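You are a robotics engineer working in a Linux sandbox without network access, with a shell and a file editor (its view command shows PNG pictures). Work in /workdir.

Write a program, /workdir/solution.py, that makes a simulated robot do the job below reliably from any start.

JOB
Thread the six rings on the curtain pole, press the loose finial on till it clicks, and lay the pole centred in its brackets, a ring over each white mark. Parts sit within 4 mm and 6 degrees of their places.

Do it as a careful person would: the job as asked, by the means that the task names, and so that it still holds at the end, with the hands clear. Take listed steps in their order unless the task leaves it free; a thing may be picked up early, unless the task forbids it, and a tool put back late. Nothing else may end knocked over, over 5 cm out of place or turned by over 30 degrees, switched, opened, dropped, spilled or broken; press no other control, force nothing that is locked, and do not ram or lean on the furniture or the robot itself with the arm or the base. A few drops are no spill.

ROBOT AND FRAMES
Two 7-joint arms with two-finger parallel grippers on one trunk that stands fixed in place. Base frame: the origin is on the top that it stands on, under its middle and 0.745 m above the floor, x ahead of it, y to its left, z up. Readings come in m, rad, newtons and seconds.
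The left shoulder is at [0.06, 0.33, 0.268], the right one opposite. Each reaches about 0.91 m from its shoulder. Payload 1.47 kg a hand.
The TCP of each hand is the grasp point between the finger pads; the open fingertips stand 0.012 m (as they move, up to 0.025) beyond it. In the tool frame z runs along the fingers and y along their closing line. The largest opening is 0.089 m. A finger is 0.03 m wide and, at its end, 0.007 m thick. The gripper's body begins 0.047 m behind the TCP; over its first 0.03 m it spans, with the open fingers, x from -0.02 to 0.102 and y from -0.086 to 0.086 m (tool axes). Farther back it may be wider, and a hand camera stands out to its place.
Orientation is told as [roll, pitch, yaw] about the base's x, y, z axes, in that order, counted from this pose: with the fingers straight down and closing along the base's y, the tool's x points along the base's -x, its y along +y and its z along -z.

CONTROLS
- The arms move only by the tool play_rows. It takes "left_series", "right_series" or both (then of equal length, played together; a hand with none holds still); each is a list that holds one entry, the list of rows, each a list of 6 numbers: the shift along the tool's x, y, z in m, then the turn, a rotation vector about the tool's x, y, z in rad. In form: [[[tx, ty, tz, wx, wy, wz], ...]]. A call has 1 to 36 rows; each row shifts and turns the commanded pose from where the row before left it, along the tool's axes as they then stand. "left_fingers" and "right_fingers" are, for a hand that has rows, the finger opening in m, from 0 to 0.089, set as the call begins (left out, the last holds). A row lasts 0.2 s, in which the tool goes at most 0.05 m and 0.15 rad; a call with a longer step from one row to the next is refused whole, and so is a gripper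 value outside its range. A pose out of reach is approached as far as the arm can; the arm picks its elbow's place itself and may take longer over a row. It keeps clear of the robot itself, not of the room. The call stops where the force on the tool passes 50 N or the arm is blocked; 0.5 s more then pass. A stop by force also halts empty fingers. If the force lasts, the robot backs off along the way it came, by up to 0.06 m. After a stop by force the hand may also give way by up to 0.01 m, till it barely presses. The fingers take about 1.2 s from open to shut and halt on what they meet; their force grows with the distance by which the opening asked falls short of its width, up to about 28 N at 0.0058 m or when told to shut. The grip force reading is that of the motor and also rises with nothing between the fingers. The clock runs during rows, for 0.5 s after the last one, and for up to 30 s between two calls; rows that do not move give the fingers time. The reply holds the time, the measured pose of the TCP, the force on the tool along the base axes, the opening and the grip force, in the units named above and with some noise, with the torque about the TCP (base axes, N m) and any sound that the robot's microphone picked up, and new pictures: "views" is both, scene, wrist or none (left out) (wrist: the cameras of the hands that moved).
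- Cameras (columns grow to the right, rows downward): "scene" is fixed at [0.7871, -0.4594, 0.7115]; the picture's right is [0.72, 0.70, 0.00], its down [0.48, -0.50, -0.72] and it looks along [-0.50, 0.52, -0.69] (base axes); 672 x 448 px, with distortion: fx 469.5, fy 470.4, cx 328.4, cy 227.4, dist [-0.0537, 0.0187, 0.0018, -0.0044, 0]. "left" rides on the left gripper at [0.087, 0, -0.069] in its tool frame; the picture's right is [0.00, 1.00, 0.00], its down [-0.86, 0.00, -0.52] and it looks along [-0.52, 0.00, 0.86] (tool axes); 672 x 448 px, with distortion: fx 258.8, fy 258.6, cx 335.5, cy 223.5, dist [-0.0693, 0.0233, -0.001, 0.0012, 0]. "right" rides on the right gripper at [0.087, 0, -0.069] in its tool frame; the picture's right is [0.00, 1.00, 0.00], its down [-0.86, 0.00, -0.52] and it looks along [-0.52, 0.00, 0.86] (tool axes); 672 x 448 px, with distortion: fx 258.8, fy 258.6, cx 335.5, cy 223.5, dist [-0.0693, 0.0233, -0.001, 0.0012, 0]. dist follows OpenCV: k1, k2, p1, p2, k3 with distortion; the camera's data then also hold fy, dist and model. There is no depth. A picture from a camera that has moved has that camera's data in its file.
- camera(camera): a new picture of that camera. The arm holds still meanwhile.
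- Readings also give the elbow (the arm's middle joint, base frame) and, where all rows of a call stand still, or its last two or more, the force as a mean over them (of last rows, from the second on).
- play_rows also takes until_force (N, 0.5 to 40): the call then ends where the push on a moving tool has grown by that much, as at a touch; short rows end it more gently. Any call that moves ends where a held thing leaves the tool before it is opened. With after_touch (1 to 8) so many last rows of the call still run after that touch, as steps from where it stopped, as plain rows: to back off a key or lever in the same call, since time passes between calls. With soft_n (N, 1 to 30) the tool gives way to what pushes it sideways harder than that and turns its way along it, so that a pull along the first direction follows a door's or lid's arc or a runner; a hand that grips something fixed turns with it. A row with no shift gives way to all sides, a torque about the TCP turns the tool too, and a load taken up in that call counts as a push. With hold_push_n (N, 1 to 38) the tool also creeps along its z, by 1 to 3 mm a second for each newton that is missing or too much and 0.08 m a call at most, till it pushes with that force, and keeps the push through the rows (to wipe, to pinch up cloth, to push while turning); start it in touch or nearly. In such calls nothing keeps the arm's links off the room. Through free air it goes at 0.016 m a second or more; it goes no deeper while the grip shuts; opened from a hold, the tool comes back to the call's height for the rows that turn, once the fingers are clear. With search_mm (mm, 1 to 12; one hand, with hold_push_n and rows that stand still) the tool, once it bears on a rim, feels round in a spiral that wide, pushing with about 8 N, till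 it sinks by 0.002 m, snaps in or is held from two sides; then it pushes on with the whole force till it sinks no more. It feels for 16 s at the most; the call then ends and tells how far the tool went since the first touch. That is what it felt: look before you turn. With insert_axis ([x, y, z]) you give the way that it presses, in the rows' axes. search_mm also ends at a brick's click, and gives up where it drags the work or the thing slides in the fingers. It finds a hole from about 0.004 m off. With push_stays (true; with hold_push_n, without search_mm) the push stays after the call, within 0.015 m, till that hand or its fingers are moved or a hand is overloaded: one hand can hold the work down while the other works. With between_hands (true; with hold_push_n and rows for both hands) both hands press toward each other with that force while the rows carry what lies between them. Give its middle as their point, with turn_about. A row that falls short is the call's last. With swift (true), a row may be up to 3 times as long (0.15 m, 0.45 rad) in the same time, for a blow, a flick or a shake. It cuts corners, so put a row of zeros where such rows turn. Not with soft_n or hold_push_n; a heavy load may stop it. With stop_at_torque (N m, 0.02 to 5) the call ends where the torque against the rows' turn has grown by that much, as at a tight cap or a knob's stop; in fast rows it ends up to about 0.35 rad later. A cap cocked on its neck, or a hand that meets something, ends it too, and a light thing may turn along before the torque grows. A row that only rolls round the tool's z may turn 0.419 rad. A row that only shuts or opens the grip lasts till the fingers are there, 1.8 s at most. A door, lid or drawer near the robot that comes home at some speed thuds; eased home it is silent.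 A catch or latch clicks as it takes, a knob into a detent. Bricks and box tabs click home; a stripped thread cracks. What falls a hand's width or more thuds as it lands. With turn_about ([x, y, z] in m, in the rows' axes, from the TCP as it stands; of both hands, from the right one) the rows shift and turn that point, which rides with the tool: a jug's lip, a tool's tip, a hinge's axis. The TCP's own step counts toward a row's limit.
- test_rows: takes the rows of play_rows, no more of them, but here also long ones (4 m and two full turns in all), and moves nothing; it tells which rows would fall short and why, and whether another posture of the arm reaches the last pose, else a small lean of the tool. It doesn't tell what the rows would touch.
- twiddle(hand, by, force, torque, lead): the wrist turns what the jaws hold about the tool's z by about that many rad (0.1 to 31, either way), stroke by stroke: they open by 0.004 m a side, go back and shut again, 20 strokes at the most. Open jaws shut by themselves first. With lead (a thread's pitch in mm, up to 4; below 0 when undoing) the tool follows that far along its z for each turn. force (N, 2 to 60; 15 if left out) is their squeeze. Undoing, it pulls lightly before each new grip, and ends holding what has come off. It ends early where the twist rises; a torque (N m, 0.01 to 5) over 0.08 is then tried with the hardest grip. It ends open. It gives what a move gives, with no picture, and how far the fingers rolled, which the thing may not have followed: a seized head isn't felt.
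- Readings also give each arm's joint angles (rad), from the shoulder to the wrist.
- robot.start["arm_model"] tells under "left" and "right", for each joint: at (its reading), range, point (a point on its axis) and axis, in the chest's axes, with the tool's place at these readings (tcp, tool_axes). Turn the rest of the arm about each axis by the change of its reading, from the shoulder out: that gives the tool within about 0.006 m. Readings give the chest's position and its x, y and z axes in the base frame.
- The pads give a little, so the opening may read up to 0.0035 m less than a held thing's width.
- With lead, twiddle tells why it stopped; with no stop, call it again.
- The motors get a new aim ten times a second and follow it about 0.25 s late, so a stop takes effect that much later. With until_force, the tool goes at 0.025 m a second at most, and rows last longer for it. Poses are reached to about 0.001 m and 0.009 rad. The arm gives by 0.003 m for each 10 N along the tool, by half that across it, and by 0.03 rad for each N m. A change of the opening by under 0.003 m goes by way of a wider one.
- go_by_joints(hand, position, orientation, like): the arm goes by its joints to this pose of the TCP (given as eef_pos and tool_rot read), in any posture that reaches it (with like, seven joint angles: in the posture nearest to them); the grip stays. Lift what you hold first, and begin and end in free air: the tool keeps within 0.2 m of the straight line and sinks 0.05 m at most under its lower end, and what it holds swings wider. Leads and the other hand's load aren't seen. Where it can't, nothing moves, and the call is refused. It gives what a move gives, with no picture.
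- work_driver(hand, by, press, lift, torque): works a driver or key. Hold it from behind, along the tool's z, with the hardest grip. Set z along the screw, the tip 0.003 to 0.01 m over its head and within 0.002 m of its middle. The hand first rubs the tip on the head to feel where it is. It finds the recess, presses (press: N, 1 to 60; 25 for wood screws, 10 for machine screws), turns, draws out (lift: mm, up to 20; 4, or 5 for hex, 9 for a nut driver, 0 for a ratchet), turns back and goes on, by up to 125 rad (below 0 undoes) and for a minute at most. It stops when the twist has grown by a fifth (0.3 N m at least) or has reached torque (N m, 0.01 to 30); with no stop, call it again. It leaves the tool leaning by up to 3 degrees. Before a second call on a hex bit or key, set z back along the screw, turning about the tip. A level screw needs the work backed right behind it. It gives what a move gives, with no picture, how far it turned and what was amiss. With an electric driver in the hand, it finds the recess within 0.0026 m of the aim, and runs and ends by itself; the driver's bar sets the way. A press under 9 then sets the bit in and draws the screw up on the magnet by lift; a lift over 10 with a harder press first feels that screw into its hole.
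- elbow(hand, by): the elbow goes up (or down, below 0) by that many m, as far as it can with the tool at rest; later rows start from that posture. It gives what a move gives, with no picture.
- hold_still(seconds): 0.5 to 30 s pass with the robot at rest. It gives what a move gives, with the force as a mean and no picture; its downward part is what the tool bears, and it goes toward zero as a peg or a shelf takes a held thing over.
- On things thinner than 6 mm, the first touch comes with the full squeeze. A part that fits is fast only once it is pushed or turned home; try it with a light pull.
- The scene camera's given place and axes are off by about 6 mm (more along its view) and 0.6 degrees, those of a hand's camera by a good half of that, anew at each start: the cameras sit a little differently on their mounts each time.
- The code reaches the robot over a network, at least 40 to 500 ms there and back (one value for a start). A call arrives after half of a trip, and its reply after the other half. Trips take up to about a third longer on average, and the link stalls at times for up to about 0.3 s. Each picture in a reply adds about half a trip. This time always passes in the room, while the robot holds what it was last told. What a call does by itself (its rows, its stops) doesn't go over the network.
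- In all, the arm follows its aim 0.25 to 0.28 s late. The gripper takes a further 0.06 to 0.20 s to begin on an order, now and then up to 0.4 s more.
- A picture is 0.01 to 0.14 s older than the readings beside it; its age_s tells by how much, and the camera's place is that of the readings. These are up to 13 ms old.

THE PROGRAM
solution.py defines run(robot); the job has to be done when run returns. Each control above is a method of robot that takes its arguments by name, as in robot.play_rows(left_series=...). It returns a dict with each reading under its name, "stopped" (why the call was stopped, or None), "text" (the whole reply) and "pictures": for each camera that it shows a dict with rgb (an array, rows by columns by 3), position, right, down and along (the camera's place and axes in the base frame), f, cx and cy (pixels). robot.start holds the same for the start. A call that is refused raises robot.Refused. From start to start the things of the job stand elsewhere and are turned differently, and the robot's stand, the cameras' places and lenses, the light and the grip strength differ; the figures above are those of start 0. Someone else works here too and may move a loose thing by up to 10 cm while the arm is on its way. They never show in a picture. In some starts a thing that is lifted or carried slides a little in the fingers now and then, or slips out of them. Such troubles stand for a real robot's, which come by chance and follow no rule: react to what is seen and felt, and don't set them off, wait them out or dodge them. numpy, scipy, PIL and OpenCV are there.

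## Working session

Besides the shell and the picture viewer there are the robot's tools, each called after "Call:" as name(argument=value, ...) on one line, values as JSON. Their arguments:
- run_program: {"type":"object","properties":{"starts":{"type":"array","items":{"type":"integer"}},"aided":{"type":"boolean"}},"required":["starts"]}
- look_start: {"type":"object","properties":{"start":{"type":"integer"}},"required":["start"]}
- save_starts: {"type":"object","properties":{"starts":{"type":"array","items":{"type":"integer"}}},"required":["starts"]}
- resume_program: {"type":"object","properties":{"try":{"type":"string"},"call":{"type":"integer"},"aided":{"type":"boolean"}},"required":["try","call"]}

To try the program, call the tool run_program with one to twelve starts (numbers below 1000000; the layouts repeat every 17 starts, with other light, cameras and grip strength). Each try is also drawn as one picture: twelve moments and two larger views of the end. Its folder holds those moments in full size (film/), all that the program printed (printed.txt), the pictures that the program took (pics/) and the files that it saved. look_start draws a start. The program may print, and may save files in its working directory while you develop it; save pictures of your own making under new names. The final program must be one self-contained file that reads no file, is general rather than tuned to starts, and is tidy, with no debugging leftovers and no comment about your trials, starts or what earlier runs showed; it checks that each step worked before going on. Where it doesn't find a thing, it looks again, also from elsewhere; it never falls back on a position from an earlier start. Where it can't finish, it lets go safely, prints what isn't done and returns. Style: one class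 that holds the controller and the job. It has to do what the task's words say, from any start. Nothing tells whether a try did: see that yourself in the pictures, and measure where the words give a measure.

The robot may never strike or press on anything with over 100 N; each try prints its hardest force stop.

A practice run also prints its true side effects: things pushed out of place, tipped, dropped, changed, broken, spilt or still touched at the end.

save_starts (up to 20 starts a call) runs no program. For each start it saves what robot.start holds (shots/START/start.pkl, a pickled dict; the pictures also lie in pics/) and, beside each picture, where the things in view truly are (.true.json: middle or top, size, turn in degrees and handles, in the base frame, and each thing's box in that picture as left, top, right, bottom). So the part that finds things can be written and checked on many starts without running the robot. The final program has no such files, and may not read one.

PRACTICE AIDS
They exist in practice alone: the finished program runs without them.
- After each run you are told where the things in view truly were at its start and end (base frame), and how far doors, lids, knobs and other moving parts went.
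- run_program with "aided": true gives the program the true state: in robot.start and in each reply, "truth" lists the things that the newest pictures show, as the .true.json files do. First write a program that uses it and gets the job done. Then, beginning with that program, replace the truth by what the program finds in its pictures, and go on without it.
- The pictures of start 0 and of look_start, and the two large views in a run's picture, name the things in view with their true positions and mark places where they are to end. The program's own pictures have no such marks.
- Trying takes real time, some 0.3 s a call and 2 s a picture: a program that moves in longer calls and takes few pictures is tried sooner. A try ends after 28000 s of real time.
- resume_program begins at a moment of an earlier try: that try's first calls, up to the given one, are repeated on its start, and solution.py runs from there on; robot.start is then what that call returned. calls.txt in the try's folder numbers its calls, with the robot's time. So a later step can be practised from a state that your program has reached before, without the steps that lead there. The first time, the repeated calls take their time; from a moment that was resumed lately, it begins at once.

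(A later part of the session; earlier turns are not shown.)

```bash
cd /workdir && wc -l dev/p1.py dev/p2.py && cat dev/p1.py
```

```text
  509 dev/p1.py
  859 dev/p2.py
 1368 total
"""Thread six rings on a curtain pole, press its finial on and lay it centred in its brackets.

The left hand spears the row of rings with the pole and holds it while the right hand presses
the finial on. The right hand then spreads the rings over the marks. All places come from the
wrist cameras, which are first calibrated on the batten's marks. Lengths are in metres.
"""
from collections import Counter
from types import SimpleNamespace

import cv2
import numpy as np
from scipy.spatial.transform import Rotation

X, Y, Z = np.eye(3)
DEG = np.pi / 180

# The robot.
LEFT, RIGHT = 'left', 'right'
SIDE = {LEFT: 1, RIGHT: -1}
SHOULDERS = {hand: np.array([0.06, 0.33 * side, 0.268]) for hand, side in SIDE.items()}
WRIST = 0.247
DOWN = np.diag([-1.0, 1.0, -1.0])
CAMERA = np.array([0.087, 0.0, -0.069])
OPEN = 0.089
FINGERTIP = 0.025
GIVE = 0.0008  # how far the two arms together yield to a newton between them
FINGER = np.array([(x, y, z) for x in (-0.015, 0, 0.015) for y in (0.0, 0.008) for z in (0.024, 0.01, -0.01)])
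PALM = np.array([(x, y, -0.047) for x in np.linspace(-0.02, 0.102, 7) for y in np.linspace(-0.06, 0.06, 7)])

# The board and the batten. Places count from the batten's middle. The round parts of a bracket are
# (x, y, z, radius); table, board, batten, ring holders, brackets and rests are blocks (middle, half size).
BOARD_TOP = 0.009
MARK_TOP = 0.0275
MARKS = np.array([-0.175, -0.09, -0.03, 0.03, 0.09, 0.175])
FORK = 0.15
SEAT = 0.075
BRACKET = ([(0.012 * np.cos(a), 0.012 * np.sin(a), 0.03, 0.006) for a in np.arange(12) * 30 * DEG]
           + [(0, 0, z, 0.007) for z in np.arange(0.03, 0.065, 0.005)]
           + [(x, 0, z, 0.006) for x in (-0.009, 0.009) for z in np.arange(0.067, 0.088, 0.005)])
RACK = 0.042 * (np.arange(6) - 2.5)
REST = 0.136
BLOCKS = np.array([(0, 0, 0, 2, 2, 0), (0.05, 0, 0, 0.15, 0.39, BOARD_TOP), (0, 0, 0, 0.03, 0.23, 0.027)]
                  + [(0.05, 0.33, 0, 0.125, 0.03, 0.03)]
                  + [(0, y, 0, 0.016, 0.016, 0.088) for y in (-FORK, FORK)]
                  + [(REST, y, 0, 0.017, 0.008, 0.036) for y in (-0.13, 0.13)])
ROLLS = np.arange(-180, 180) * DEG

# The parts, as rods (from, to, radius), balls and rims (at, radius) and rings (at) on an axis.
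# The pole's axis points from its middle to the tip, the finial's from its ball to its mouth.
TIP, COLLAR, BALL = 0.21, 0.192, 0.231
MOUTH, SOCKET = BALL - COLLAR, TIP - COLLAR
POLE_RADIUS, BALL_RADIUS, RING_RADIUS, TUBE, EYELET = 0.008, 0.017, 0.018, 0.0035, 0.0255
SAG = RING_RADIUS - TUBE - POLE_RADIUS
RING = [('ring', 0)]
BEAD = [('ball', 0, BALL_RADIUS)]
SHAFT = [('rod', -COLLAR, COLLAR, POLE_RADIUS)]
BARE_END = [('rod', COLLAR, TIP - 0.002, POLE_RADIUS), ('rim', TIP, POLE_RADIUS - 0.0005)]
FINIAL = BEAD + [('rod', 0.023, MOUTH - 0.002, 0.0115), ('rim', MOUTH, 0.0113)]
FIXED_END, CAPPED_END = ([('ball', s * BALL, BALL_RADIUS), ('rim', s * COLLAR, 0.0113),
                          ('rod', s * (COLLAR + 0.002), s * (TIP - 0.002), 0.0115)] for s in (-1, 1))

# The patch of table that is searched, as a top view.
CELL = 0.003
GRID = np.stack(np.meshgrid(np.arange(0, 0.8, CELL), np.arange(-0.9, 0.7, CELL), [0], indexing='ij'), -1)[:, :, 0]


# ---------------------------------------------------------------- geometry

def vec(*values):
    return np.array(values, float)


def norm(v):
    return np.linalg.norm(v, axis=-1)


def unit(v):
    return v / (norm(v)[..., None] + 1e-12)


def turn(rotvec):
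    return Rotation.from_rotvec(rotvec).as_matrix()


def angle_of(matrix):
    return Rotation.from_matrix(matrix).magnitude()


def frame(axis, up=None):
    """Axes whose first is the given one and whose third lies toward up."""
    if up is None:
        up = Z if abs(axis[2]) < 0.9 else X
    side = unit(np.cross(up, axis))
    return np.column_stack([axis, side, np.cross(axis, side)])


def circle(axis, count, toward=None, reach=np.pi):
    """Radial and tangential unit vectors round an axis, as far as reach to both sides of a direction."""
    angle = reach * ((np.arange(count)[:, None] + 0.5) * 2 / count - 1)
    _, side, up = frame(axis, toward).T
    return up * np.cos(angle) - side * np.sin(angle), -side * np.cos(angle) - up * np.sin(angle)


def body(origin, axis):
    """The place of a part that is round about one axis."""
    return SimpleNamespace(origin=np.asarray(origin, float), axis=unit(np.asarray(axis, float)))


def facing(yaw, pitch=0.0):
    """Tool axes for a yaw and a lean of the fingers toward the camera's side, in degrees."""
    return turn(Z * yaw * DEG) @ turn(Y * pitch * DEG) @ DOWN


def yaw_and_lean(hand, position, axes):
    """Split tool axes into a lean and a yaw that is counted within the range of the wrist."""
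    _, _, qz, qw = Rotation.from_matrix(axes @ DOWN).as_quat()
    bearing = np.arctan2(*(position - SHOULDERS[hand])[1::-1])
    yaw = bearing + (2 * np.arctan2(qz, qw) - bearing) % (2 * np.pi)
    return yaw, Rotation.from_matrix(turn(-Z * yaw) @ axes @ DOWN).as_rotvec(), yaw - bearing


def elbow_room(hand, position, axes):
    """The shift of the tool away from the shoulder that keeps the elbow from folding back toward the walls."""
    wrist = position - WRIST * axes[:, 2]
    outward = (wrist - SHOULDERS[hand]) * (1, 1, 0)
    least = np.interp(wrist[2], (0.28, 0.4, 0.55), (0.23, 0.31, 0.35)) + 0.04 * (hand == LEFT)
    return unit(outward) * max(least - norm(outward), 0)


# ---------------------------------------------------------------- pictures

def ramp(values, low, high):
    return np.clip((values - low) / (high - low), 0, 1).astype(np.float32)


def thin(image, width):
    """How far each pixel stands out as part of something narrower than so many pixels."""
    return cv2.morphologyEx(image, cv2.MORPH_TOPHAT, np.ones((width, width), np.uint8))


def make_view(camera, picture, balance=None):
    """A picture with its camera and with maps of how much each pixel looks like brass, wire, ring wood or a mark.

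    Colours count from balance, the hue of the blue board, which is read from the picture if it is not given.
    """
    rgb = picture['rgb'].astype(np.float32)
    log = np.log(cv2.GaussianBlur(rgb, (0, 0), 0.6) + 4)
    red, blue = log[..., 0] - log[..., 1], log[..., 2] - log[..., 1]
    if balance is None:
        bright = rgb[..., 1] > np.percentile(rgb[..., 1], 30)
        board = bright & (red < np.percentile(red[bright], 3) + 0.08)
        balance = np.median(red[board]), np.median(blue[board])
    red, blue = red - balance[0], blue - balance[1]
    brass = ramp(-blue - 1.6 * np.maximum(red - 0.4, 0), 0.65, 0.95)
    gleam = cv2.morphologyEx(brass, cv2.MORPH_CLOSE, np.ones((11, 11), np.uint8)) * ramp(rgb[..., 0], 200, 230)
    maps = dict(brass=np.maximum(brass, gleam),
                wire=ramp(thin(-blue, 7), 0.1, 0.55),
                wood=ramp(red + 0.25 * (blue + 0.55), 0.47, 0.62),
                white=ramp(thin(log[..., 2], 15), 0.3, 1.3))
    return SimpleNamespace(camera=camera, rgb=rgb, maps=maps, balance=balance, eye=vec(*picture['position']),
                           axes=np.column_stack([picture['right'], picture['down'], picture['along']]),
                           focal=vec(picture['f'], picture.get('fy', picture['f'])),
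                           centre=vec(picture['cx'], picture['cy']), dist=picture.get('dist', np.zeros(5)))


def remounted(view, error):
    """The view with its camera shifted and turned by six numbers in its own axes."""
    return SimpleNamespace(**{**vars(view), 'eye': view.eye + view.axes @ error[:3],
                              'axes': view.axes @ turn(error[3:])})


def seen_from(view, position, axes):
    """The view with its camera given in the axes of a tool."""
    return SimpleNamespace(**{**vars(view), 'eye': (view.eye - position) @ axes, 'axes': axes.T @ view.axes})


def project(view, points):
    local = (points - view.eye) @ view.axes
    depth = np.maximum(local[..., 2], 1e-3)
    x, y = np.clip(local[..., 0] / depth, -3, 3), np.clip(local[..., 1] / depth, -3, 3)
    k1, k2, p1, p2, k3 = view.dist
    r2 = x * x + y * y
    gain = np.maximum(1 + r2 * (k1 + r2 * (k2 + r2 * k3)), 0.7)
    return view.centre + view.focal * np.stack([x * gain + 2 * p1 * x * y + p2 * (r2 + 2 * x * x),
                                                y * gain + 2 * p2 * x * y + p1 * (r2 + 2 * y * y)], -1)


def in_picture(view, pixels):
    return np.all((pixels >= 3) & (pixels <= vec(*view.rgb.shape[1::-1]) - 4), -1)


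def sample(image, pixels):
    pixels = pixels.astype(np.float32)
    return cv2.remap(image, pixels[..., 0], pixels[..., 1], cv2.INTER_LINEAR)


def without(view, points, radii):
    """The view with balls round these points blanked."""
    keep = np.ones(view.rgb.shape[:2], np.float32)
    for point, radius in zip(points, np.broadcast_to(radii, len(points))):
        if (point - view.eye) @ view.axes[:, 2] > 0.03:
            edge = project(view, point + radius * circle(unit(view.eye - point), 12)[0])
            cv2.fillConvexPoly(keep, np.round(edge).astype(np.int32), 0)
    return SimpleNamespace(**{**vars(view), 'maps': {name: like * keep for name, like in view.maps.items()}})


def match(view, colour, height, inside, outside, step=2):
    """Find a flat pattern of points in the view: its score, middle and heading (within 90 degrees of x)."""
    top = cv2.GaussianBlur(sample(view.maps[colour], project(view, GRID + height * Z)), (0, 0), 0.6)
    points = np.array(inside + outside) / CELL
    weights = np.r_[np.full(len(inside), 1 / len(inside)), np.full(len(outside), -1 / len(outside))]
    half = int(norm(points).max()) + 1
    best = (-np.inf, None, None)
    for heading in np.arange(-90, 90, step) * DEG:
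        kernel = np.zeros((2 * half + 1, 2 * half + 1), np.float32)
        np.add.at(kernel, tuple(np.round(turn(Z * heading)[:2, :2] @ points.T).astype(int) + half), weights)
        scores = cv2.filter2D(top, -1, kernel, borderType=cv2.BORDER_CONSTANT)
        if scores.max() > best[0]:
            best = (scores.max(), GRID[np.unravel_index(scores.argmax(), scores.shape)] + height * Z, heading)
    return best


# ---------------------------------------------------------------- outlines

def outline(eye, centres, tangents, radius):
    """Where a tube through these centres ends as seen from the eye, and the outward normals there."""
    toward = eye - centres
    toward = toward - tangents * (toward * tangents).sum(-1, keepdims=True)
    lean = np.minimum(radius / norm(toward), 1)[..., None]
    normals = unit(toward) * lean + np.cross(tangents, unit(toward)) * np.sqrt(1 - lean ** 2)
    return centres + radius * normals, normals


def silhouette(eye, origin, axis, shape):
    """Outline points and normals of a shape, of a ring only on its near side. origin may be a stack of places."""
    parts = []
    for kind, at, *size in shape:
        centre = origin[..., None, :] + at * axis
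        toward = unit(eye - centre.reshape(-1, 3).mean(0))
        if kind == 'rod':
            steps = np.linspace(0, size[0] - at, int(abs(size[0] - at) / 0.003) + 2)[:, None]
            parts += [outline(eye, centre + steps * axis, sense * axis, size[1]) for sense in (1, -1)]
        elif kind == 'ball':
            parts.append(outline(eye, centre, circle(toward, 48)[1], size[0]))
        elif kind == 'rim':
            radial, tangents = circle(axis, 32)
            sense = np.sign((eye - centre) @ axis)[..., None]
            parts.append(outline(eye, centre + size[0] * radial, sense * tangents, 0))
        else:
            radial, tangents = circle(axis, 24, toward, 100 * DEG)
            parts += [outline(eye, centre + RING_RADIUS * radial, sense * tangents, TUBE) for sense in (1, -1)]
    return tuple(np.concatenate(part, -2) for part in zip(*parts))


def contrast(views, colour, shape, origins, axis):
    """For each origin, how much more of the colour lies just inside the shape's outline than just outside."""
    total, count = 0, 0
    for view in views:
        points, normals = silhouette(view.eye, np.reshape(origins, (-1, 3)), axis, shape)
        inner, outer = project(view, points - 0.003 * normals), project(view, points + 0.002 * normals)
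        seen = in_picture(view, inner) & in_picture(view, outer)
        total = total + ((sample(view.maps[colour], inner) - sample(view.maps[colour], outer)) * seen).sum(1)
        count = count + seen.sum(1)
    return total / np.sqrt(np.maximum(count, 1) * max(count.max(), 0.3 * points.shape[1]))


def best_place(views, colour, shape, origins, axes):
    """The body with the highest contrast among these origins and axes, and that contrast."""
    origins = np.reshape(origins, (-1, 3))
    scores = np.array([contrast(views, colour, shape, origins, axis) for axis in axes])
    i, k = np.unravel_index(scores.argmax(), scores.shape)
    return body(origins[k], axes[i]), scores[i, k]


def best_of(finds):
    """Of several pairs of a thing and its score, the best."""
    return max(finds, key=lambda find: find[1])


def find_edges(view, pixels, normals, colour, span):
    """Along each normal, the offset of the edge where the colour ends, and how sure it is."""
    steps = np.arange(-span - 2, span + 2.01, 0.5)
    at = pixels[:, None] + steps[:, None] * normals[:, None]
    rgb, like = sample(view.rgb, at), sample(view.maps[colour], at)
    slope = norm(rgb[:, 2:] - rgb[:, :-2])
    slope = (slope[:, :-2] + 2 * slope[:, 1:-1] + slope[:, 2:]) / 4
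    fall, steps = np.maximum(like[:, :-8] - like[:, 8:], 0), steps[4:-4]
    best = (np.sqrt(slope[:, 2:-2]) * fall * np.exp(-0.5 * (steps / span) ** 2)).argmax(1)
    rows = np.arange(len(pixels))
    peak = slope[rows[:, None], best[:, None] + np.arange(5)]
    peak = np.maximum(peak - 0.5 * peak.max(1, keepdims=True), 0) + 1e-6
    offsets = steps[best] + peak @ np.linspace(-1, 1, 5) / peak.sum(1)
    return offsets, ramp(fall[rows, best], 0.2, 0.6) * in_picture(view, pixels)


def adjust(outlines, sigma, colour, spans):
    """Fit corrections x, each expected within its sigma, so that outlines(x) lie on edges of the colour.

    outlines(x) lists (view, points, normals). Returns x and the share of points in sight that met an edge.
    """
    def pixels(scaled):
        return np.vstack([project(view, points) for view, points, _ in outlines(scaled * sigma)])

    sigma = np.asarray(sigma, float)
    x, ones = np.zeros(len(sigma)), np.eye(len(sigma))
    for span in spans:
        edges, normals, in_sight = [], [], 0
        for view, points, planes in outlines(x * sigma):
            at = project(view, points)
            normals.append(unit((planes @ view.axes)[:, :2]))
            edges.append(find_edges(view, at, normals[-1], colour, span))
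            in_sight += in_picture(view, at).sum()
        (offsets, sure), normals, base = np.hstack(edges), np.vstack(normals), pixels(x)
        slopes = np.column_stack([((pixels(x + 1e-3 * one) - base) * normals).sum(1) / 1e-3 for one in ones])
        step = np.zeros(len(x))
        for scale in np.geomspace(2 * span, max(1.0, span / 4), 6):
            weighted = slopes.T * sure / (1 + ((offsets - slopes @ step) / scale) ** 2) ** 2
            step = np.linalg.solve(weighted @ slopes + ones, weighted @ offsets - x)
        x += step
    return x * sigma, ((sure > 0.3) & (np.abs(offsets - slopes @ step) < 1.2)).sum() / max(in_sight, 20)


def refine(views, colour, shape, guess, shift, tilt, spans, discord=1e-6):
    """Fit a body's outline. Returns the body and the share of the outline that was met.

    shift (along, sideways, up) and tilt (sideways, up) say how far off the guess may be, and discord how far
    another camera may disagree with that of the first view.
    """
    axes = frame(guess.axis)
    inset = 0.0005 if colour == 'brass' else 0.0

    def placed(x):
        return body(guess.origin + axes @ x[:3], guess.axis + axes[:, 1:] @ x[3:5])

    def outlines(x):
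        part = placed(x)
        origins = [part.origin + x[6:] * (view.camera != views[0].camera) for view in views]
        found = [(view, *silhouette(view.eye, origin, part.axis, shape)) for view, origin in zip(views, origins)]
        return [(view, points - (inset + x[5]) * normals, normals) for view, points, normals in found]

    sigma = [*np.broadcast_to(shift, 3), *np.broadcast_to(tilt, 2), 0.0002] + [discord] * 3
    x, support = adjust(outlines, sigma, colour, spans)
    return placed(x), support


# ---------------------------------------------------------------- the things of the job

def see_batten(view):
    """The batten's rough middle and heading, from its marks."""
    across = np.linspace(-0.02, 0.02, 5)
    score, middle, heading = match(view, 'white', MARK_TOP, [(x, y) for y in MARKS for x in across],
                                   [(x, y + d) for y in MARKS for x in across for d in (-0.012, 0.012)])
    return vec(*middle[:2], heading) if score > 0.25 else None


def fit_batten(views, batten, spans, calibrate=()):
    """Refine the batten's x, y and heading, and with them the mounts of the cameras that are named."""
    edge = [(x, 0.002 * s, -s, 0) for s in (1, -1) for x in np.linspace(-0.021, 0.021, 8)]
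    edge += [(0.025 * s, y, 0, s) for s in (1, -1) for y in (-0.0004, 0, 0.0004)]
    points = np.array([(x, y + mark, MARK_TOP) for mark in MARKS for x, y, _, _ in edge])
    tangents = np.array([(tx, ty, 0) for _ in MARKS for _, _, tx, ty in edge], float)

    def mounts(x):
        return dict(zip(calibrate, x[3:].reshape(-1, 6)))

    def outlines(x):
        axes = turn(Z * (batten[2] + x[2]))
        placed = points @ axes.T + vec(*(batten[:2] + x[:2]), 0)
        seen = [remounted(view, mounts(x).get(view.camera, np.zeros(6))) for view in views]
        return [(view, *outline(view.eye, placed, tangents @ axes.T, 0.0)) for view in seen]

    x, support = adjust(outlines, [0.01, 0.01, 0.03] + ([0.003] * 3 + [0.008] * 3) * len(calibrate), 'white', spans)
    return batten + x[:3], mounts(x), support


def see_rack(view):
    """The rough place of the row of rings."""
    across = np.linspace(-0.012, 0.012, 5)
    score, middle, heading = match(view, 'wood', BOARD_TOP + 1.8 * RING_RADIUS, [(x, y) for x in RACK for y in across],
                                   [(x + d, y) for x in RACK for y in across for d in (-0.021, 0.021)], 3)
    return body((*middle[:2], BOARD_TOP + RING_RADIUS + TUBE), turn(Z * heading) @ X) if score > 0.25 else None


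def fit_rack(views, guess):
    """The row of standing rings, and how many of them are seen in it."""
    shape = [('ring', at) for at in RACK]
    steps = np.arange(-0.012, 0.0121, 0.002)
    rack, _ = best_place(views, 'wood', shape, [guess.origin + (x, y, 0) for x in steps for y in steps], [guess.axis])
    rack, _ = refine(views, 'wood', shape, rack, (0.003, 0.003, 1e-5), (0.03, 1e-5), (4, 3, 2))
    return rack, contrast(views, 'wood', RING, rack.origin + RACK[:, None] * rack.axis, rack.axis)


def see_pole(view, height):
    """The pole's rough middle and line."""
    along = np.arange(-0.21, 0.211, 0.01)
    score, middle, heading = match(view, 'brass', height, [(0, y) for y in along],
                                   [(x, y) for y in along for x in (-0.024, 0.024)])
    return body(middle, turn(Z * heading) @ Y) if score > 0.3 else None


def fit_pole(views, guess, far_end):
    """The pole near a rough line: first two stretches of its shaft, then its ends. None if it isn't there."""
    side = frame(guess.axis)[:, 1]
    stretches = []
    for at in (-0.11, 0.11):
        origins = [(guess.origin + at * guess.axis + x * side) * (1, 1, 0) + z * Z
                   for x in np.arange(-0.051, 0.052, 0.003) for z in np.arange(0.014, 0.11, 0.003)]
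        stretches.append(best_place(views, 'brass', [('rod', -0.05, 0.05, POLE_RADIUS)], origins, [guess.axis])[0])
    line = body((stretches[0].origin + stretches[1].origin) / 2, stretches[1].origin - stretches[0].origin)
    line, _ = refine(views, 'brass', SHAFT, line, (1e-5, 0.005, 0.005), 0.05, (8, 4, 2))
    origins = line.origin + np.arange(-0.1, 0.1, 0.002)[:, None] * line.axis
    senses = (1,) if far_end is CAPPED_END else (1, -1)
    pole, score = best_place(views, 'brass', FIXED_END + far_end, origins, [s * line.axis for s in senses])
    pole, support = refine(views, 'brass', SHAFT + FIXED_END + far_end, pole, 0.003, 0.02, (4, 2, 2))
    return pole if score > 0.25 and support > 0.4 else None


def fit_held_pole(views, guess, far_end, pivot):
    """The pole in a hand, in which it may have slid, or tipped about the pivot, and how much of it is seen there."""
    def refined(start, doubt):
        pole, support = refine(views, 'brass', shape, start, 0.005, 0.05, (10, 6, 3, 2, 2))
        return pole, support - doubt

    shape = SHAFT + FIXED_END + far_end
    tips = (turn(pivot.axis * angle * DEG) for angle in np.arange(-24, 24.1, 1.5))
    tipped, _ = best_of(best_place(views, 'brass', shape, pivot.origin + tip @ (guess.origin - pivot.origin),
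                                   [tip @ guess.axis]) for tip in tips)
    return best_of([refined(guess, 0), refined(tipped, 0.01)])


def tube_of(ring, toward=None, reach=np.pi):
    """Points in a ring's wood."""
    return ring.origin + RING_RADIUS * circle(ring.axis, 48, toward, reach)[0]


def fit_rings(views, pole):
    """The rings on the pole, from its fixed finial to its tip. Each is sought in what the others leave unexplained."""
    places = np.arange(-COLLAR, TIP, 0.0015)
    origins = pole.origin + places[:, None] * pole.axis
    origins[:, 2] = np.maximum(origins[:, 2] - SAG, BOARD_TOP + RING_RADIUS + TUBE)
    axes = [turn(Z * skew * DEG) @ pole.axis for skew in (0, -15, 15, -30, 30)]
    rings, rest, free = [], views, np.ones(len(places), bool)
    for _ in MARKS:
        guess, score = best_place(rest, 'wood', RING, origins[free], axes)
        if score < 0.15:
            break
        ring, _ = refine(views, 'wood', RING, guess, (0.003, 0.001, 0.001), 0.2, (4, 3, 2, 2))
        ring.place, ring.score = (ring.origin - pole.origin) @ pole.axis, score
        rings.append(ring)
        free &= np.abs(places - ring.place) > 1.7 * TUBE
        rest = [without(view, tube_of(ring, unit(view.eye - ring.origin), 100 * DEG), TUBE + 0.001) for view in rest]
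    return sorted(rings, key=lambda ring: ring.place)


def eyelet_scores(views, ring):
    """For each of the ROLLS of a ring from hanging with its eyelet down, how clearly the eyelet is seen there."""
    _, side, up = frame(ring.axis).T
    centres = ring.origin + EYELET * (np.sin(ROLLS)[:, None] * side - np.cos(ROLLS)[:, None] * up)
    radial = circle(ring.axis, 16)[0]
    scores = 0
    for view in views:
        wire, beside = (sample(view.maps['wire'], project(view, centres[:, None] + radius * radial)).mean(1)
                        for radius in (0.0033, 0.0065))
        scores = scores + np.maximum(wire - beside, 0)
    return scores


def fit_eyelets(views, rings):
    """Give each ring its roll, which is sought near the roll that they have in common."""
    views = [without(view, np.vstack([tube_of(ring) for ring in rings]), TUBE + 0.0003) for view in views]
    scores = np.array([eyelet_scores(views, ring) for ring in rings])
    common = ROLLS[scores.sum(0).argmax()]
    for ring, own in zip(rings, scores * (np.cos(ROLLS - common) > np.cos(40 * DEG))):
        ring.roll = ROLLS[own.argmax()] if own.max() > 0.25 else common


def see_finial(view):
    """The rough place of the most compact patch of brass."""
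    radial = circle(Z, 12)[0][:, :2]
    score, middle, _ = match(view, 'brass', 0.04, [p for r in (0.005, 0.012) for p in r * radial],
                             list(0.034 * radial), 180)
    return middle if score > 0.35 else None


def fit_finial(views, guess):
    """The finial, standing or lying, near a rough place."""
    steps = np.arange(-0.045, 0.046, 0.003)
    origins = [(guess[0] + x, guess[1] + y, z) for x in steps for y in steps for z in np.arange(0.017, 0.07, 0.004)]
    ball, score = best_place(views, 'brass', BEAD, origins, [Z])
    ball, _ = refine(views, 'brass', BEAD, ball, 0.004, 1e-5, (5, 3, 2))
    if ball.origin[2] > MOUTH - 0.004:
        axes, tilt = [-Z], 1e-5
    else:
        axes, tilt = [unit(way - dip * Z) for way in circle(Z, 60)[0] for dip in (0.15, 0.4, -0.1)], 0.1
    finial, _ = best_place(views, 'brass', FINIAL[1:], ball.origin, axes)
    finial, _ = refine(views, 'brass', FINIAL, finial, 0.002, tilt, (4, 2, 2))
    return finial if score > 0.45 else None


def fit_held_finial(own, others, guess):
    """The finial in a hand, from its own camera, in which only the background changes, and from other views."""
    view = SimpleNamespace(**{**vars(own[0]), 'maps': {'brass': np.minimum(*(seen.maps['brass'] for seen in own))}})
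    views, steps = [view] + others, np.arange(-0.008, 0.0081, 0.002)
    ball, _ = best_place(views, 'brass', BEAD, [guess.origin + (x, 0, z) for x in steps for z in steps], [Z])
    tilts = np.tan(np.arange(-52, 53, 4) * DEG)
    finial, _ = best_place(views, 'brass', FINIAL[1:], ball.origin,
                           [unit(frame(guess.axis) @ (1, side, up)) for side in tilts for up in tilts])
    finial, support = refine(views, 'brass', FINIAL, finial, 0.002, 0.1, (6, 4, 3, 2, 2), 0.0015)
    return finial if support > 0.25 else None
```

```bash
cd /workdir && sed -n 1,520p dev/p2.py
```

```text
def ring_aims(places, shift):
    """The places on the pole nearest to the marks that the rings can slide to while it lies shifted so."""
    stops = vec(-COLLAR - 0.003, -FORK - shift, FORK - shift, COLLAR + 0.003)
    bays = np.searchsorted(stops[1:3], places)
    aims = np.clip(MARKS, stops[bays] + 0.013, stops[bays + 1] - 0.013)
    for bay in range(3):
        group = np.flatnonzero(bays == bay)
        for k in group[1:]:
            aims[k] = max(aims[k], aims[k - 1] + 0.025)
        for n, k in enumerate(group[::-1]):
            aims[k] = min(aims[k], stops[bay + 1] - 0.013 - 0.025 * n)
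    return aims


def strays(places):
    """Which rings would be on the wrong side of a bracket, or on one, if the pole lay centred."""
    beyond = (np.abs(places) - FORK) * np.where(np.abs(MARKS) > FORK, 1, -1)
    return (beyond < 0.011) | ((np.abs(MARKS) > FORK) & (places * MARKS < 0))


def choose_shift(places, failed):
    """How far off centre to lay the pole: not at all once every ring is on its own side of the brackets."""
    def cost(shift):
        room = np.abs(np.abs(places + shift) - FORK).min()
        crowding = 1000 * max(0.0115 - room, 0) + 100 * max(0.015 - room, 0)
        doubt = 0.6 * sum(abs(shift - other) < 0.01 for other in failed)
        if strays(places).any():
            return crowding + doubt + strays(ring_aims(places, shift)).sum() - 5 * abs(shift)
        return crowding + doubt + 110 * abs(shift)

    return min(np.arange(-32, 33) / 1000, key=cost)


def stroke(axes, about, angle):
    """Tool axes at the start and end of a turn by that angle, which lies mostly on its positive side."""
    return [turn(about * (0.2 * abs(angle) + part * angle)) @ axes for part in (-0.5, 0.5)]


# ---------------------------------------------------------------- the robot at work

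class CurtainPoleJob:
    """The controller and the job. A step that goes wrong raises RuntimeError and is tried again."""

    def __init__(self, robot):
        self.robot = robot
        self.readings = dict(robot.start)
        self.mounts = {}
        self.balances = {}
        self.batten = None
        self.held = {LEFT: None, RIGHT: None}
        self.rack = None
        self.pole = None
        self.finial = None
        self.finial_grip = None
        self.ring_places = None
        self.bank = 0.0
        self.failed_shifts = []
        self.clicked = False
        self.capped = False
        self.laid = False
        self.rollings = 0
        self.ring_passes = 0
        self.setbacks = Counter()

    # ------------------------------------------------------------ moving

    def call(self, control, **arguments):
        """Use a control, keep its readings, follow what the hands hold and notice what has left them."""
        try:
            reply = getattr(self.robot, control)(**arguments)
        except self.robot.Refused as refusal:
            raise RuntimeError(f'the robot refused a move ({refusal})') from refusal
        self.readings.update(reply)
        self.clicked |= 'snap' in reply['text'] or 'click' in reply['text']
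        for hand, part in self.held.items():
            if part and self.readings[hand + '_width'] < 0.6 * part.width:
                self.held[hand] = None
                raise RuntimeError(f'the {hand} hand lost what it held')
        if self.held[LEFT]:
            self.pole = self.where_held(LEFT)
        if self.held[RIGHT]:
            self.finial = self.where_held(RIGHT)
        return reply

    def pose(self, hand):
        axes = Rotation.from_euler('xyz', self.readings[hand + '_tool_rot']).as_matrix() @ DOWN
        return vec(*self.readings[hand + '_eef_pos']), axes

    def at(self, x, y, z):
        """A place given from the batten's middle: ahead, to the left, and above the table."""
        return vec(*self.batten[:2], 0) + self.heading() @ vec(x, y, z)

    def place_of(self, points):
        return (points - self.at(0, 0, 0)) @ self.heading()

    def heading(self):
        return turn(Z * self.batten[2])

    def way(self, hand, goal, axes, point):
        """The straight way of a point of the tool, turning as the wrist allows: length, angle and poses along it."""
        position, start_axes = self.pose(hand)
        start = position + start_axes @ point
        yaw0, lean0, _ = yaw_and_lean(hand, position, start_axes)
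        yaw1, lean1, _ = yaw_and_lean(hand, goal - axes @ point, axes)
        swing = abs(yaw1 - yaw0) + norm(lean1 - lean0)

        def pose_at(part):
            turned = turn(Z * (yaw0 + part * (yaw1 - yaw0))) @ turn(lean0 + part * (lean1 - lean0)) @ DOWN
            return start + part * (goal - start) - turned @ point, turned

        return norm(goal - start) + swing * norm(point), swing, pose_at

    def rows_to(self, hand, goal, axes, point, step):
        length, swing, pose_at = self.way(hand, goal, axes, point)
        count = int(max(length / step, swing / min(0.14, 0.03 + 3 * step))) + 1
        poses = [self.pose(hand)] + [pose_at((k + 1) / count) for k in range(count)]
        return [[*((there - here) @ now).tolist(), *Rotation.from_matrix(now.T @ then).as_rotvec().tolist()]
                for (here, now), (there, then) in zip(poses, poses[1:])] + [[0.0] * 6]

    def miss(self, hand, goal, axes, point):
        position, now = self.pose(hand)
        return norm(position + now @ point - goal) + 0.15 * angle_of(now.T @ axes)

    def play(self, hand, rows, **options):
        """Play any number of rows. Returns False where something felt in the hand ended them."""
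        for first in range(0, len(rows), 36):
            stop = self.call('play_rows', **{hand + '_series': [rows[first:first + 36]]}, **options)['stopped']
            if stop and ('as was asked' in stop or 'left the tool' in stop):
                return False
            if stop:
                raise RuntimeError(f'the {hand} arm was stopped ({stop})')
        return True

    def raise_elbow(self, hand):
        """Put the elbow back up where it has swung out to one side."""
        position, axes = self.pose(hand)
        across = unit(np.cross(Z, position - WRIST * axes[:, 2] - SHOULDERS[hand]))
        if abs((self.readings[hand + '_elbow'] - SHOULDERS[hand]) @ across) > 0.035:
            self.call('elbow', hand=hand, by=0.2)

    def cruise(self, hand, goal, axes, point, step, options):
        """Cover all but the last stretch of a long way, keeping the elbow up and in front."""
        for _ in range(8):
            length, swing, pose_at = self.way(hand, goal, axes, point)
            stretches = np.ceil(max(length / 0.22, swing / 1.0))
            if length > 0.1 or swing > 0.5:
                self.raise_elbow(hand)
            if stretches < 2:
                return
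            position, turned = pose_at(1 / stretches)
            position = position + elbow_room(hand, position, turned)
            self.play(hand, self.rows_to(hand, position, turned, 0 * Z, step)[:-1], **options)

    def move(self, hand, goal, axes=None, point=0 * Z, step=0.045, touch=None, fingers=None, exact=False, strict=True):
        """Take a point of the tool to the goal. Returns False where a touch of that many newtons ended the move.

        One reading may be noise, so a touch counts once it is felt again at the same place.
        """
        axes = self.pose(hand)[1] if axes is None else axes
        options = {} if fingers is None else {hand + '_fingers': fingers}
        if touch:
            options['until_force'] = touch
        elif step > 0.02:
            self.cruise(hand, goal, axes, point, step, options)
        touches = []
        for _ in range(3 if exact else 1):
            while not self.play(hand, self.rows_to(hand, goal, axes, point, step), **options):
                touches.append(self.pose(hand)[0])
                if len(touches) > 3 or (len(touches) > 1 and norm(touches[-1] - touches[-2]) < 0.0025):
                    return False
            if touches or self.miss(hand, goal, axes, point) < 0.0005:
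                break
        if strict and self.miss(hand, goal, axes, point) > 0.02:
            raise RuntimeError(f'the {hand} arm fell short')
        return True

    def shift(self, hand, by, **options):
        return self.move(hand, self.pose(hand)[0] + by, **options)

    def rise(self, hand, step):
        """Lift the hand from among the things."""
        position, axes = self.pose(hand)
        if position[2] < 0.125:
            above = position * (1, 1, 0) + 0.15 * Z
            self.move(hand, above + elbow_room(hand, above, axes), step=step, strict=False)

    def travel(self, hand, goal, axes, point=0 * Z, **options):
        self.rise(hand, 0.02)
        return self.move(hand, goal, axes, point, **options)

    def park(self, hand):
        """Take a hand out of the other one's way; a pole with rings goes low over the empty ring holders."""
        if hand == RIGHT or not self.held[LEFT]:
            place = self.at(0.1, -0.42, 0.25) if hand == RIGHT else self.at(0.54 - self.batten[0], 0.42, 0.23)
            self.travel(hand, place, facing(180), strict=False, step=0.03 if self.held[hand] else 0.045)
        elif self.ring_places is not None and not self.over_holders():
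            self.hold_pole_across()
            self.hold_pole_across(0.33, 0.09)

    def set_fingers(self, hand, opening):
        self.call('play_rows', **{hand + '_series': [[[0.0] * 6]], hand + '_fingers': opening})
        return self.readings[hand + '_width']

    def release(self, hand, opening):
        """Open the fingers and draw them back."""
        self.held[hand] = None
        self.set_fingers(hand, opening)
        self.shift(hand, -0.06 * self.pose(hand)[1][:, 2], step=0.02)

    def note_held(self, hand, part):
        """Keep a part's place in the axes of the hand that holds it."""
        position, axes = self.pose(hand)
        self.held[hand] = body((part.origin - position) @ axes, part.axis @ axes)
        self.held[hand].width = self.readings[hand + '_width']

    def where_held(self, hand):
        position, axes = self.pose(hand)
        return body(position + axes @ self.held[hand].origin, axes @ self.held[hand].axis)

    # ------------------------------------------------------------ looking

    def look(self, camera):
        view = make_view(camera, self.call('camera', camera=camera)['pictures'][camera], self.balances.get(camera))
        return remounted(view, self.mounts.get(camera, np.zeros(6)))

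    def look_from(self, hand, eye, axes):
        eye = eye + elbow_room(hand, eye - axes @ CAMERA, axes)
        self.travel(hand, eye, axes, CAMERA, strict=False, fingers=None if self.held[hand] else OPEN)
        return self.look(hand)

    def look_over(self, hand, eye, yaw=180, pitch=0):
        """A picture from a place and at a yaw that count from the batten."""
        return self.look_from(hand, self.at(*eye), self.heading() @ facing(yaw, pitch))

    def search(self, hand, near=None):
        """Overviews from one place after another, the first above where the thing should be."""
        if near is not None:
            yield self.look_from(hand, vec(near[0] + 0.08, near[1], 0.32), facing(180))
        for x, y in ((0.16, 0.3), (0.16, 0.0), (0.04, 0.4), (0.02, 0.1), (0.12, -0.15)):
            yield self.look_over(hand, (x, SIDE[hand] * y, 0.36))
        yield self.look('scene')

    def find_batten(self):
        for x, y in ((0.46, -0.12), (0.52, -0.28), (0.5, 0.02), (0.38, -0.12), (0.6, -0.15)):
            view = self.look_from(RIGHT, vec(x, y, 0.38), facing(180))
            guess = see_batten(view)
            if guess is not None:
                batten, _, support = fit_batten([view], guess, (8, 5, 3, 2))
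                if support > 0.4:
                    self.batten, self.balances[RIGHT] = batten, view.balance
                    return
        raise RuntimeError('the batten was not found')

    def check_batten(self, views):
        """Follow the batten, which is loose, in pictures that show most of its marks."""
        batten, _, support = fit_batten(views, self.batten, (6, 3, 2))
        if support < 0.35:
            self.park(LEFT)
            self.find_batten()
            raise RuntimeError('the batten was no longer where it had been')
        self.batten = batten

    def survey(self):
        """Turn both hands to the middle of their range, find the batten and calibrate the cameras on its marks."""
        for hand, position in ((RIGHT, [0.38, -0.5, 0.28]), (LEFT, [0.42, 0.25, 0.28])):
            self.call('go_by_joints', hand=hand, position=position, orientation=[0.0, 0.0, np.pi],
                      like=[0, 0, 0, 2.1, 0, 1.2, 0])
        self.find_batten()
        views = []
        for hand in (RIGHT, LEFT):
            views.append(self.look_over(hand, (0.05, 0, 0.3)))
            self.balances[hand] = views[-1].balance
            views += [self.look_over(hand, (0.01, -0.12, 0.23), 90), self.look_over(hand, (0.14, 0, 0.22), 180, -20),
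                      self.look_over(hand, (0.01, 0.12, 0.23), 270)]
            self.park(hand)
        batten, mounts, support = fit_batten(views, self.batten, (10, 10, 6, 4, 2, 2), (LEFT, RIGHT))
        if support < 0.5:
            raise RuntimeError('the cameras could not be calibrated')
        self.batten, self.mounts = batten, mounts

    def find_rack(self):
        """Find the row of six standing rings. Its axis is made to point to the robot."""
        for view in self.search(LEFT, self.at(0.1, 0.3, 0)):
            guess = see_rack(view)
            if guess is None:
                continue
            views = [self.look_from(LEFT, guess.origin + eye, facing(yaw))
                     for eye, yaw in (((0.0, 0.0, 0.2), 270), ((0.14, -0.02, 0.2), 180))]
            rack, scores = fit_rack(views, guess)
            if scores.min() > 0.2:
                self.rack = body(rack.origin, -rack.axis)
                return
        raise RuntimeError('six rings standing in a row were not found')

    def far_end(self):
        return CAPPED_END if self.capped else BARE_END

    def find_pole(self):
        """Find the pole wherever it lies. Returns the pictures that it was measured in."""
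        for view in self.search(LEFT, self.at(0.1, 0, 0) if self.pole is None else self.pole.origin):
            guess = see_pole(view, 0.04)
            if guess is None:
                continue
            yaw = np.degrees(np.arctan2(-guess.axis[0], guess.axis[1]))
            axes, ahead = facing(180 + yaw), turn(Z * yaw * DEG) @ X
            middle = guess.origin * (1, 1, 0) + 0.03 * guess.axis
            views = [self.look_from(LEFT, middle + x * ahead + z * Z, axes) for x, z in ((0.11, 0.27), (0.0, 0.31))]
            pole = fit_pole(views, guess, self.far_end())
            if pole:
                self.pole = pole
                return views
        raise RuntimeError('the pole was not found')

    def find_rings(self, views):
        rings = fit_rings(views, self.pole)
        if len(rings) < len(MARKS):
            raise RuntimeError(f'only {len(rings)} rings were seen on the pole')
        self.ring_places = np.array([ring.place for ring in rings])
        return rings

    def loose_brass(self, view, margin):
        """The view without the brass of the brackets and the pole, and a margin round them."""
        places = np.arange(-BALL, BALL if self.capped else TIP, 0.004)
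        radii = np.select([np.abs(places) > TIP + 0.012, np.abs(places) > COLLAR], [BALL_RADIUS, 0.012], POLE_RADIUS)
        view = without(view, self.pole.origin + places[:, None] * self.pole.axis, radii + margin)
        parts = np.array([(x, fork + y, z, radius) for fork in (-FORK, FORK) for x, y, z, radius in BRACKET])
        return without(view, np.array([self.at(*part[:3]) for part in parts]), parts[:, 3] + margin)

    def find_finial(self):
        """Find the finial wherever it lies, short of the left hand's place."""
        for view in self.search(RIGHT, self.at(0.06, -0.27, 0) if self.finial is None else self.finial.origin):
            guess = see_finial(self.loose_brass(view, 0.004))
            if guess is None or self.place_of(guess)[1] > 0.22:
                continue
            views = [self.loose_brass(self.look_from(RIGHT, guess * (1, 1, 0) + eye, facing(180)), 0.002)
                     for eye in ((0.13, 0.07, 0.2), (0.1, -0.07, 0.21))]
            finial = fit_finial(views, guess)
            if finial:
                self.finial = finial
                return
        raise RuntimeError('the loose finial was not found')

    def measure_held_pole(self, views):
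        """Find how the pole now sits in the left hand, in which it may have slid or tipped."""
        pole = self.where_held(LEFT)
        grip = pole.origin - self.held[LEFT].origin @ self.held[LEFT].axis * pole.axis
        pole, support = fit_held_pole(views, pole, self.far_end(), body(grip, self.pose(LEFT)[1][:, 1]))
        if support < 0.15:
            raise RuntimeError('the pole was not seen in the hand')
        self.note_held(LEFT, pole)
        self.pole = pole
        return pole

    # ------------------------------------------------------------ the pole

    def free_stretch(self, balance):
        """The place on the pole near its balance point where rings leave room for the fingers."""
        places = np.arange(-0.115, 0.116, 0.002)
        room = np.abs(places[:, None] - self.ring_places).min(1)
        return places[np.argmax(np.minimum(room, 0.036) - 0.05 * np.abs(places - balance))]

    def grasp_axes(self, hand, place, lean):
        """The place on the pole, tool axes across it with the camera toward its fixed finial, and the grip's depth."""
        spot = self.pole.origin + place * self.pole.axis
        axes = frame(self.pole.axis) @ facing(0, lean)
        if self.capped and abs(yaw_and_lean(hand, spot, axes)[2] - np.pi) > 150 * DEG:
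            axes = frame(-self.pole.axis) @ facing(0, lean)
        room = (spot[2] - BOARD_TOP - 0.002) / np.cos(lean * DEG) - 0.015 * np.tan(lean * DEG)
        return spot, axes, max(0.0155 if lean else 0.008, FINGERTIP - room)

    def reach_round_pole(self, hand, place, lean):
        """Bring the open fingers round the pole, after a last look that it is still there."""
        spot, axes, depth = self.grasp_axes(hand, place, lean)
        self.travel(hand, spot + 0.05 * Z, axes, (depth + 0.05) * Z, fingers=0.034)
        self.move(hand, spot, axes, (depth + 0.05) * Z, step=0.02)
        view = self.look(hand)
        pole, support = refine([view], 'brass', SHAFT + FIXED_END + self.far_end(), self.pole,
                               (0.001, 0.003, 0.0002), (0.01, 0.001), (8, 4, 2))
        if support < 0.25 or norm(pole.origin - self.pole.origin) > 0.005:
            raise RuntimeError('the pole is no longer where it was')
        self.pole = pole
        spot, axes, depth = self.grasp_axes(hand, place, lean)
        self.move(hand, spot, axes, (depth + 0.035) * Z, step=0.01, exact=True)
        if not self.move(hand, spot, axes, depth * Z, step=0.004, touch=4) \
                and self.miss(hand, spot, axes, depth * Z) > 0.006:
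            self.shift(hand, -0.05 * axes[:, 2], step=0.02)
            raise RuntimeError('the fingers met something beside the pole')
        return spot, axes, depth

    def shut_on_pole(self, hand):
        if not 0.012 < self.set_fingers(hand, 0.0) < 0.019:
            self.release(hand, 0.034)
            raise RuntimeError('the fingers missed the pole')

    def take_pole(self):
        """Pick the pole up with the left hand; a bare one far back and leaning, so that all rings fit on in reach."""
        if self.ring_places is None:
            reach = norm((self.rack.origin - 0.41 * self.rack.axis - SHOULDERS[LEFT])[:2])
            self.reach_round_pole(LEFT, -0.07, np.interp(reach, (0.75, 0.81), (14, 28)))
        else:
            self.reach_round_pole(LEFT, self.free_stretch(0 if self.capped else -0.04), 0)
        self.shut_on_pole(LEFT)
        self.note_held(LEFT, self.pole)
        self.laid, self.bank, self.failed_shifts = False, 0.0, []
        self.shift(LEFT, (0.15 - self.pole.origin[2]) * Z, step=0.012)

    def carry(self, middle, axis, step=0.025, **options):
        """Take the held pole's middle to a place and its axis to a direction, with the hand banked to its left."""
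        grip, axis = self.held[LEFT], unit(axis)
        axes = frame(axis) @ turn(-X * self.bank) @ frame(grip.axis, -Z).T
        place = -grip.origin @ grip.axis
        return self.move(LEFT, middle + place * axis, axes, grip.origin + place * grip.axis, step, **options)

    def lift_pole(self, height):
        """Raise the held pole straight up, slowly at first, to at least that height."""
        for level, step in ((0.075, 0.005), (height, 0.015)):
            if self.pole.origin[2] < level - 0.01:
                self.carry(self.pole.origin * (1, 1, 0) + level * Z, self.pole.axis * (1, 1, 0), step)

    def over_holders(self):
        return abs(self.place_of(self.pole.origin)[1] - 0.33) < 0.03 and abs(self.pole.axis[0]) > 0.95

    def hold_pole_across(self, y=0.08, z=0.2):
        """Hold the pole across the batten, so far out that the upper arm keeps leaning forward."""
        self.lift_pole(0.075 if self.over_holders() else 0.2)
        if not self.capped:
            self.bank = 0.0
        x = 0.42 - self.batten[0] if self.bank else max(0.125, 0.52 - self.batten[0])
        self.carry(self.at(x, y, z), self.heading() @ X * np.sign(self.held[LEFT].axis[0]))
        self.raise_elbow(LEFT)

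    def hold_pole_along(self, x):
        """Hold the pole along the batten, its tip to the left; the tip swings round by the robot's side."""
        if self.pole.axis[1] < -0.5 or self.over_holders():
            self.hold_pole_across()
        if self.pole.axis[1] < 0.95 or abs(self.place_of(self.pole.origin)[0] - x) > 0.03:
            self.lift_pole(0.17)
            self.carry(self.at(x, 0, 0.21), self.heading() @ Y)

    def put_pole_down(self):
        """Lay the pole back on its rests."""
        self.hold_pole_along(REST)
        self.carry(self.at(REST, 0, 0.08), self.heading() @ Y, 0.015)
        self.carry(self.at(REST, 0, 0.035), self.heading() @ Y, 0.005, touch=3)
        self.release(LEFT, 0.034)

    def aim_pole(self, tip, lift, step, **options):
        """Hold the pole in line with the row of rings, its tip at that place in the row and so much above it."""
        rack = self.rack
        return self.carry(rack.origin + (tip - TIP) * rack.axis + (0.0025 + lift) * Z, rack.axis, step, **options)

    def line_up(self):
        """Line the pole up with the rings, till it is seen to stay so and they still stand in their row."""
        view = self.look(RIGHT)
        for _ in range(2):
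            before = self.pole.axis
            self.measure_held_pole([view, self.look(LEFT)])
            tipped = norm(self.pole.axis - before) > 1.2 * DEG
            if tipped and self.pole.axis[2] > before[2] + 2 * DEG:
                raise RuntimeError('the tip of the pole came down on something')
            self.aim_pole(self.tip_in_row(), 0, 0.008, exact=True)
            view = self.look(RIGHT)
            if not tipped:
                self.check_rack(view)
                return
        raise RuntimeError('the pole keeps tipping in the hand')

    def check_rack(self, view):
        """Make sure that each ring still stands where it was found."""
        rack = self.rack
        near = rack.origin + np.array([x * rack.axis + z * Z for x in (-0.003, 0, 0.003) for z in (0, 0.002)])
        if min(contrast([view], 'wood', RING, near + at * rack.axis, rack.axis).max() for at in RACK) < 0.18:
            raise RuntimeError('the rings were no longer where they had been')

    def tip_in_row(self):
        return (self.pole.origin - self.rack.origin) @ self.rack.axis + TIP

    def push_pole(self, tip):
        """Push the tip on to that place in the row. After a touch it is eased back and lined up again."""
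        for _ in range(3):
            self.line_up()
            if self.aim_pole(tip, 0, 0.005, touch=3):
                return
            self.aim_pole(self.tip_in_row() - 0.005, 0, 0.005)
        raise RuntimeError('the pole met a ring')

    def thread_rings(self):
        """Push the pole's tip through the whole row of rings as they stand in their holders."""
        start = RACK[0] - 0.025
        self.park(RIGHT)
        if self.held[LEFT]:
            if self.pole.origin[2] < 0.06:
                self.shift(LEFT, (start - self.tip_in_row()) * self.rack.axis, step=0.005)
            self.lift_pole(0.15)
            self.put_pole_down()
        self.find_rack()
        self.find_pole()
        self.take_pole()
        self.aim_pole(start, 0.11, 0.025)
        side = frame(-self.rack.axis)
        view = self.look_from(RIGHT, self.rack.origin + side @ vec(0.11, -0.28, 0.16), side @ facing(90, -32))
        self.check_rack(view)
        self.measure_held_pole([view, self.look(LEFT)])
        self.aim_pole(start, 0.035, 0.015)
        for tip in (RACK[0] - 0.015, RACK[2] + 0.015, RACK[5] + 0.034):
            self.push_pole(tip)
        self.line_up()
        places = TIP - self.tip_in_row() + RACK
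        if places.max() > COLLAR - 0.008:
            raise RuntimeError('the pole is not through all rings')
        self.ring_places = places

    # ------------------------------------------------------------ the finial

    def clearance(self, points):
        """How near these points come to the table or to what stands on it."""
        return (np.abs(self.place_of(points)[:, None] - BLOCKS[:, :3]) - BLOCKS[:, 3:]).max(-1).min()
```

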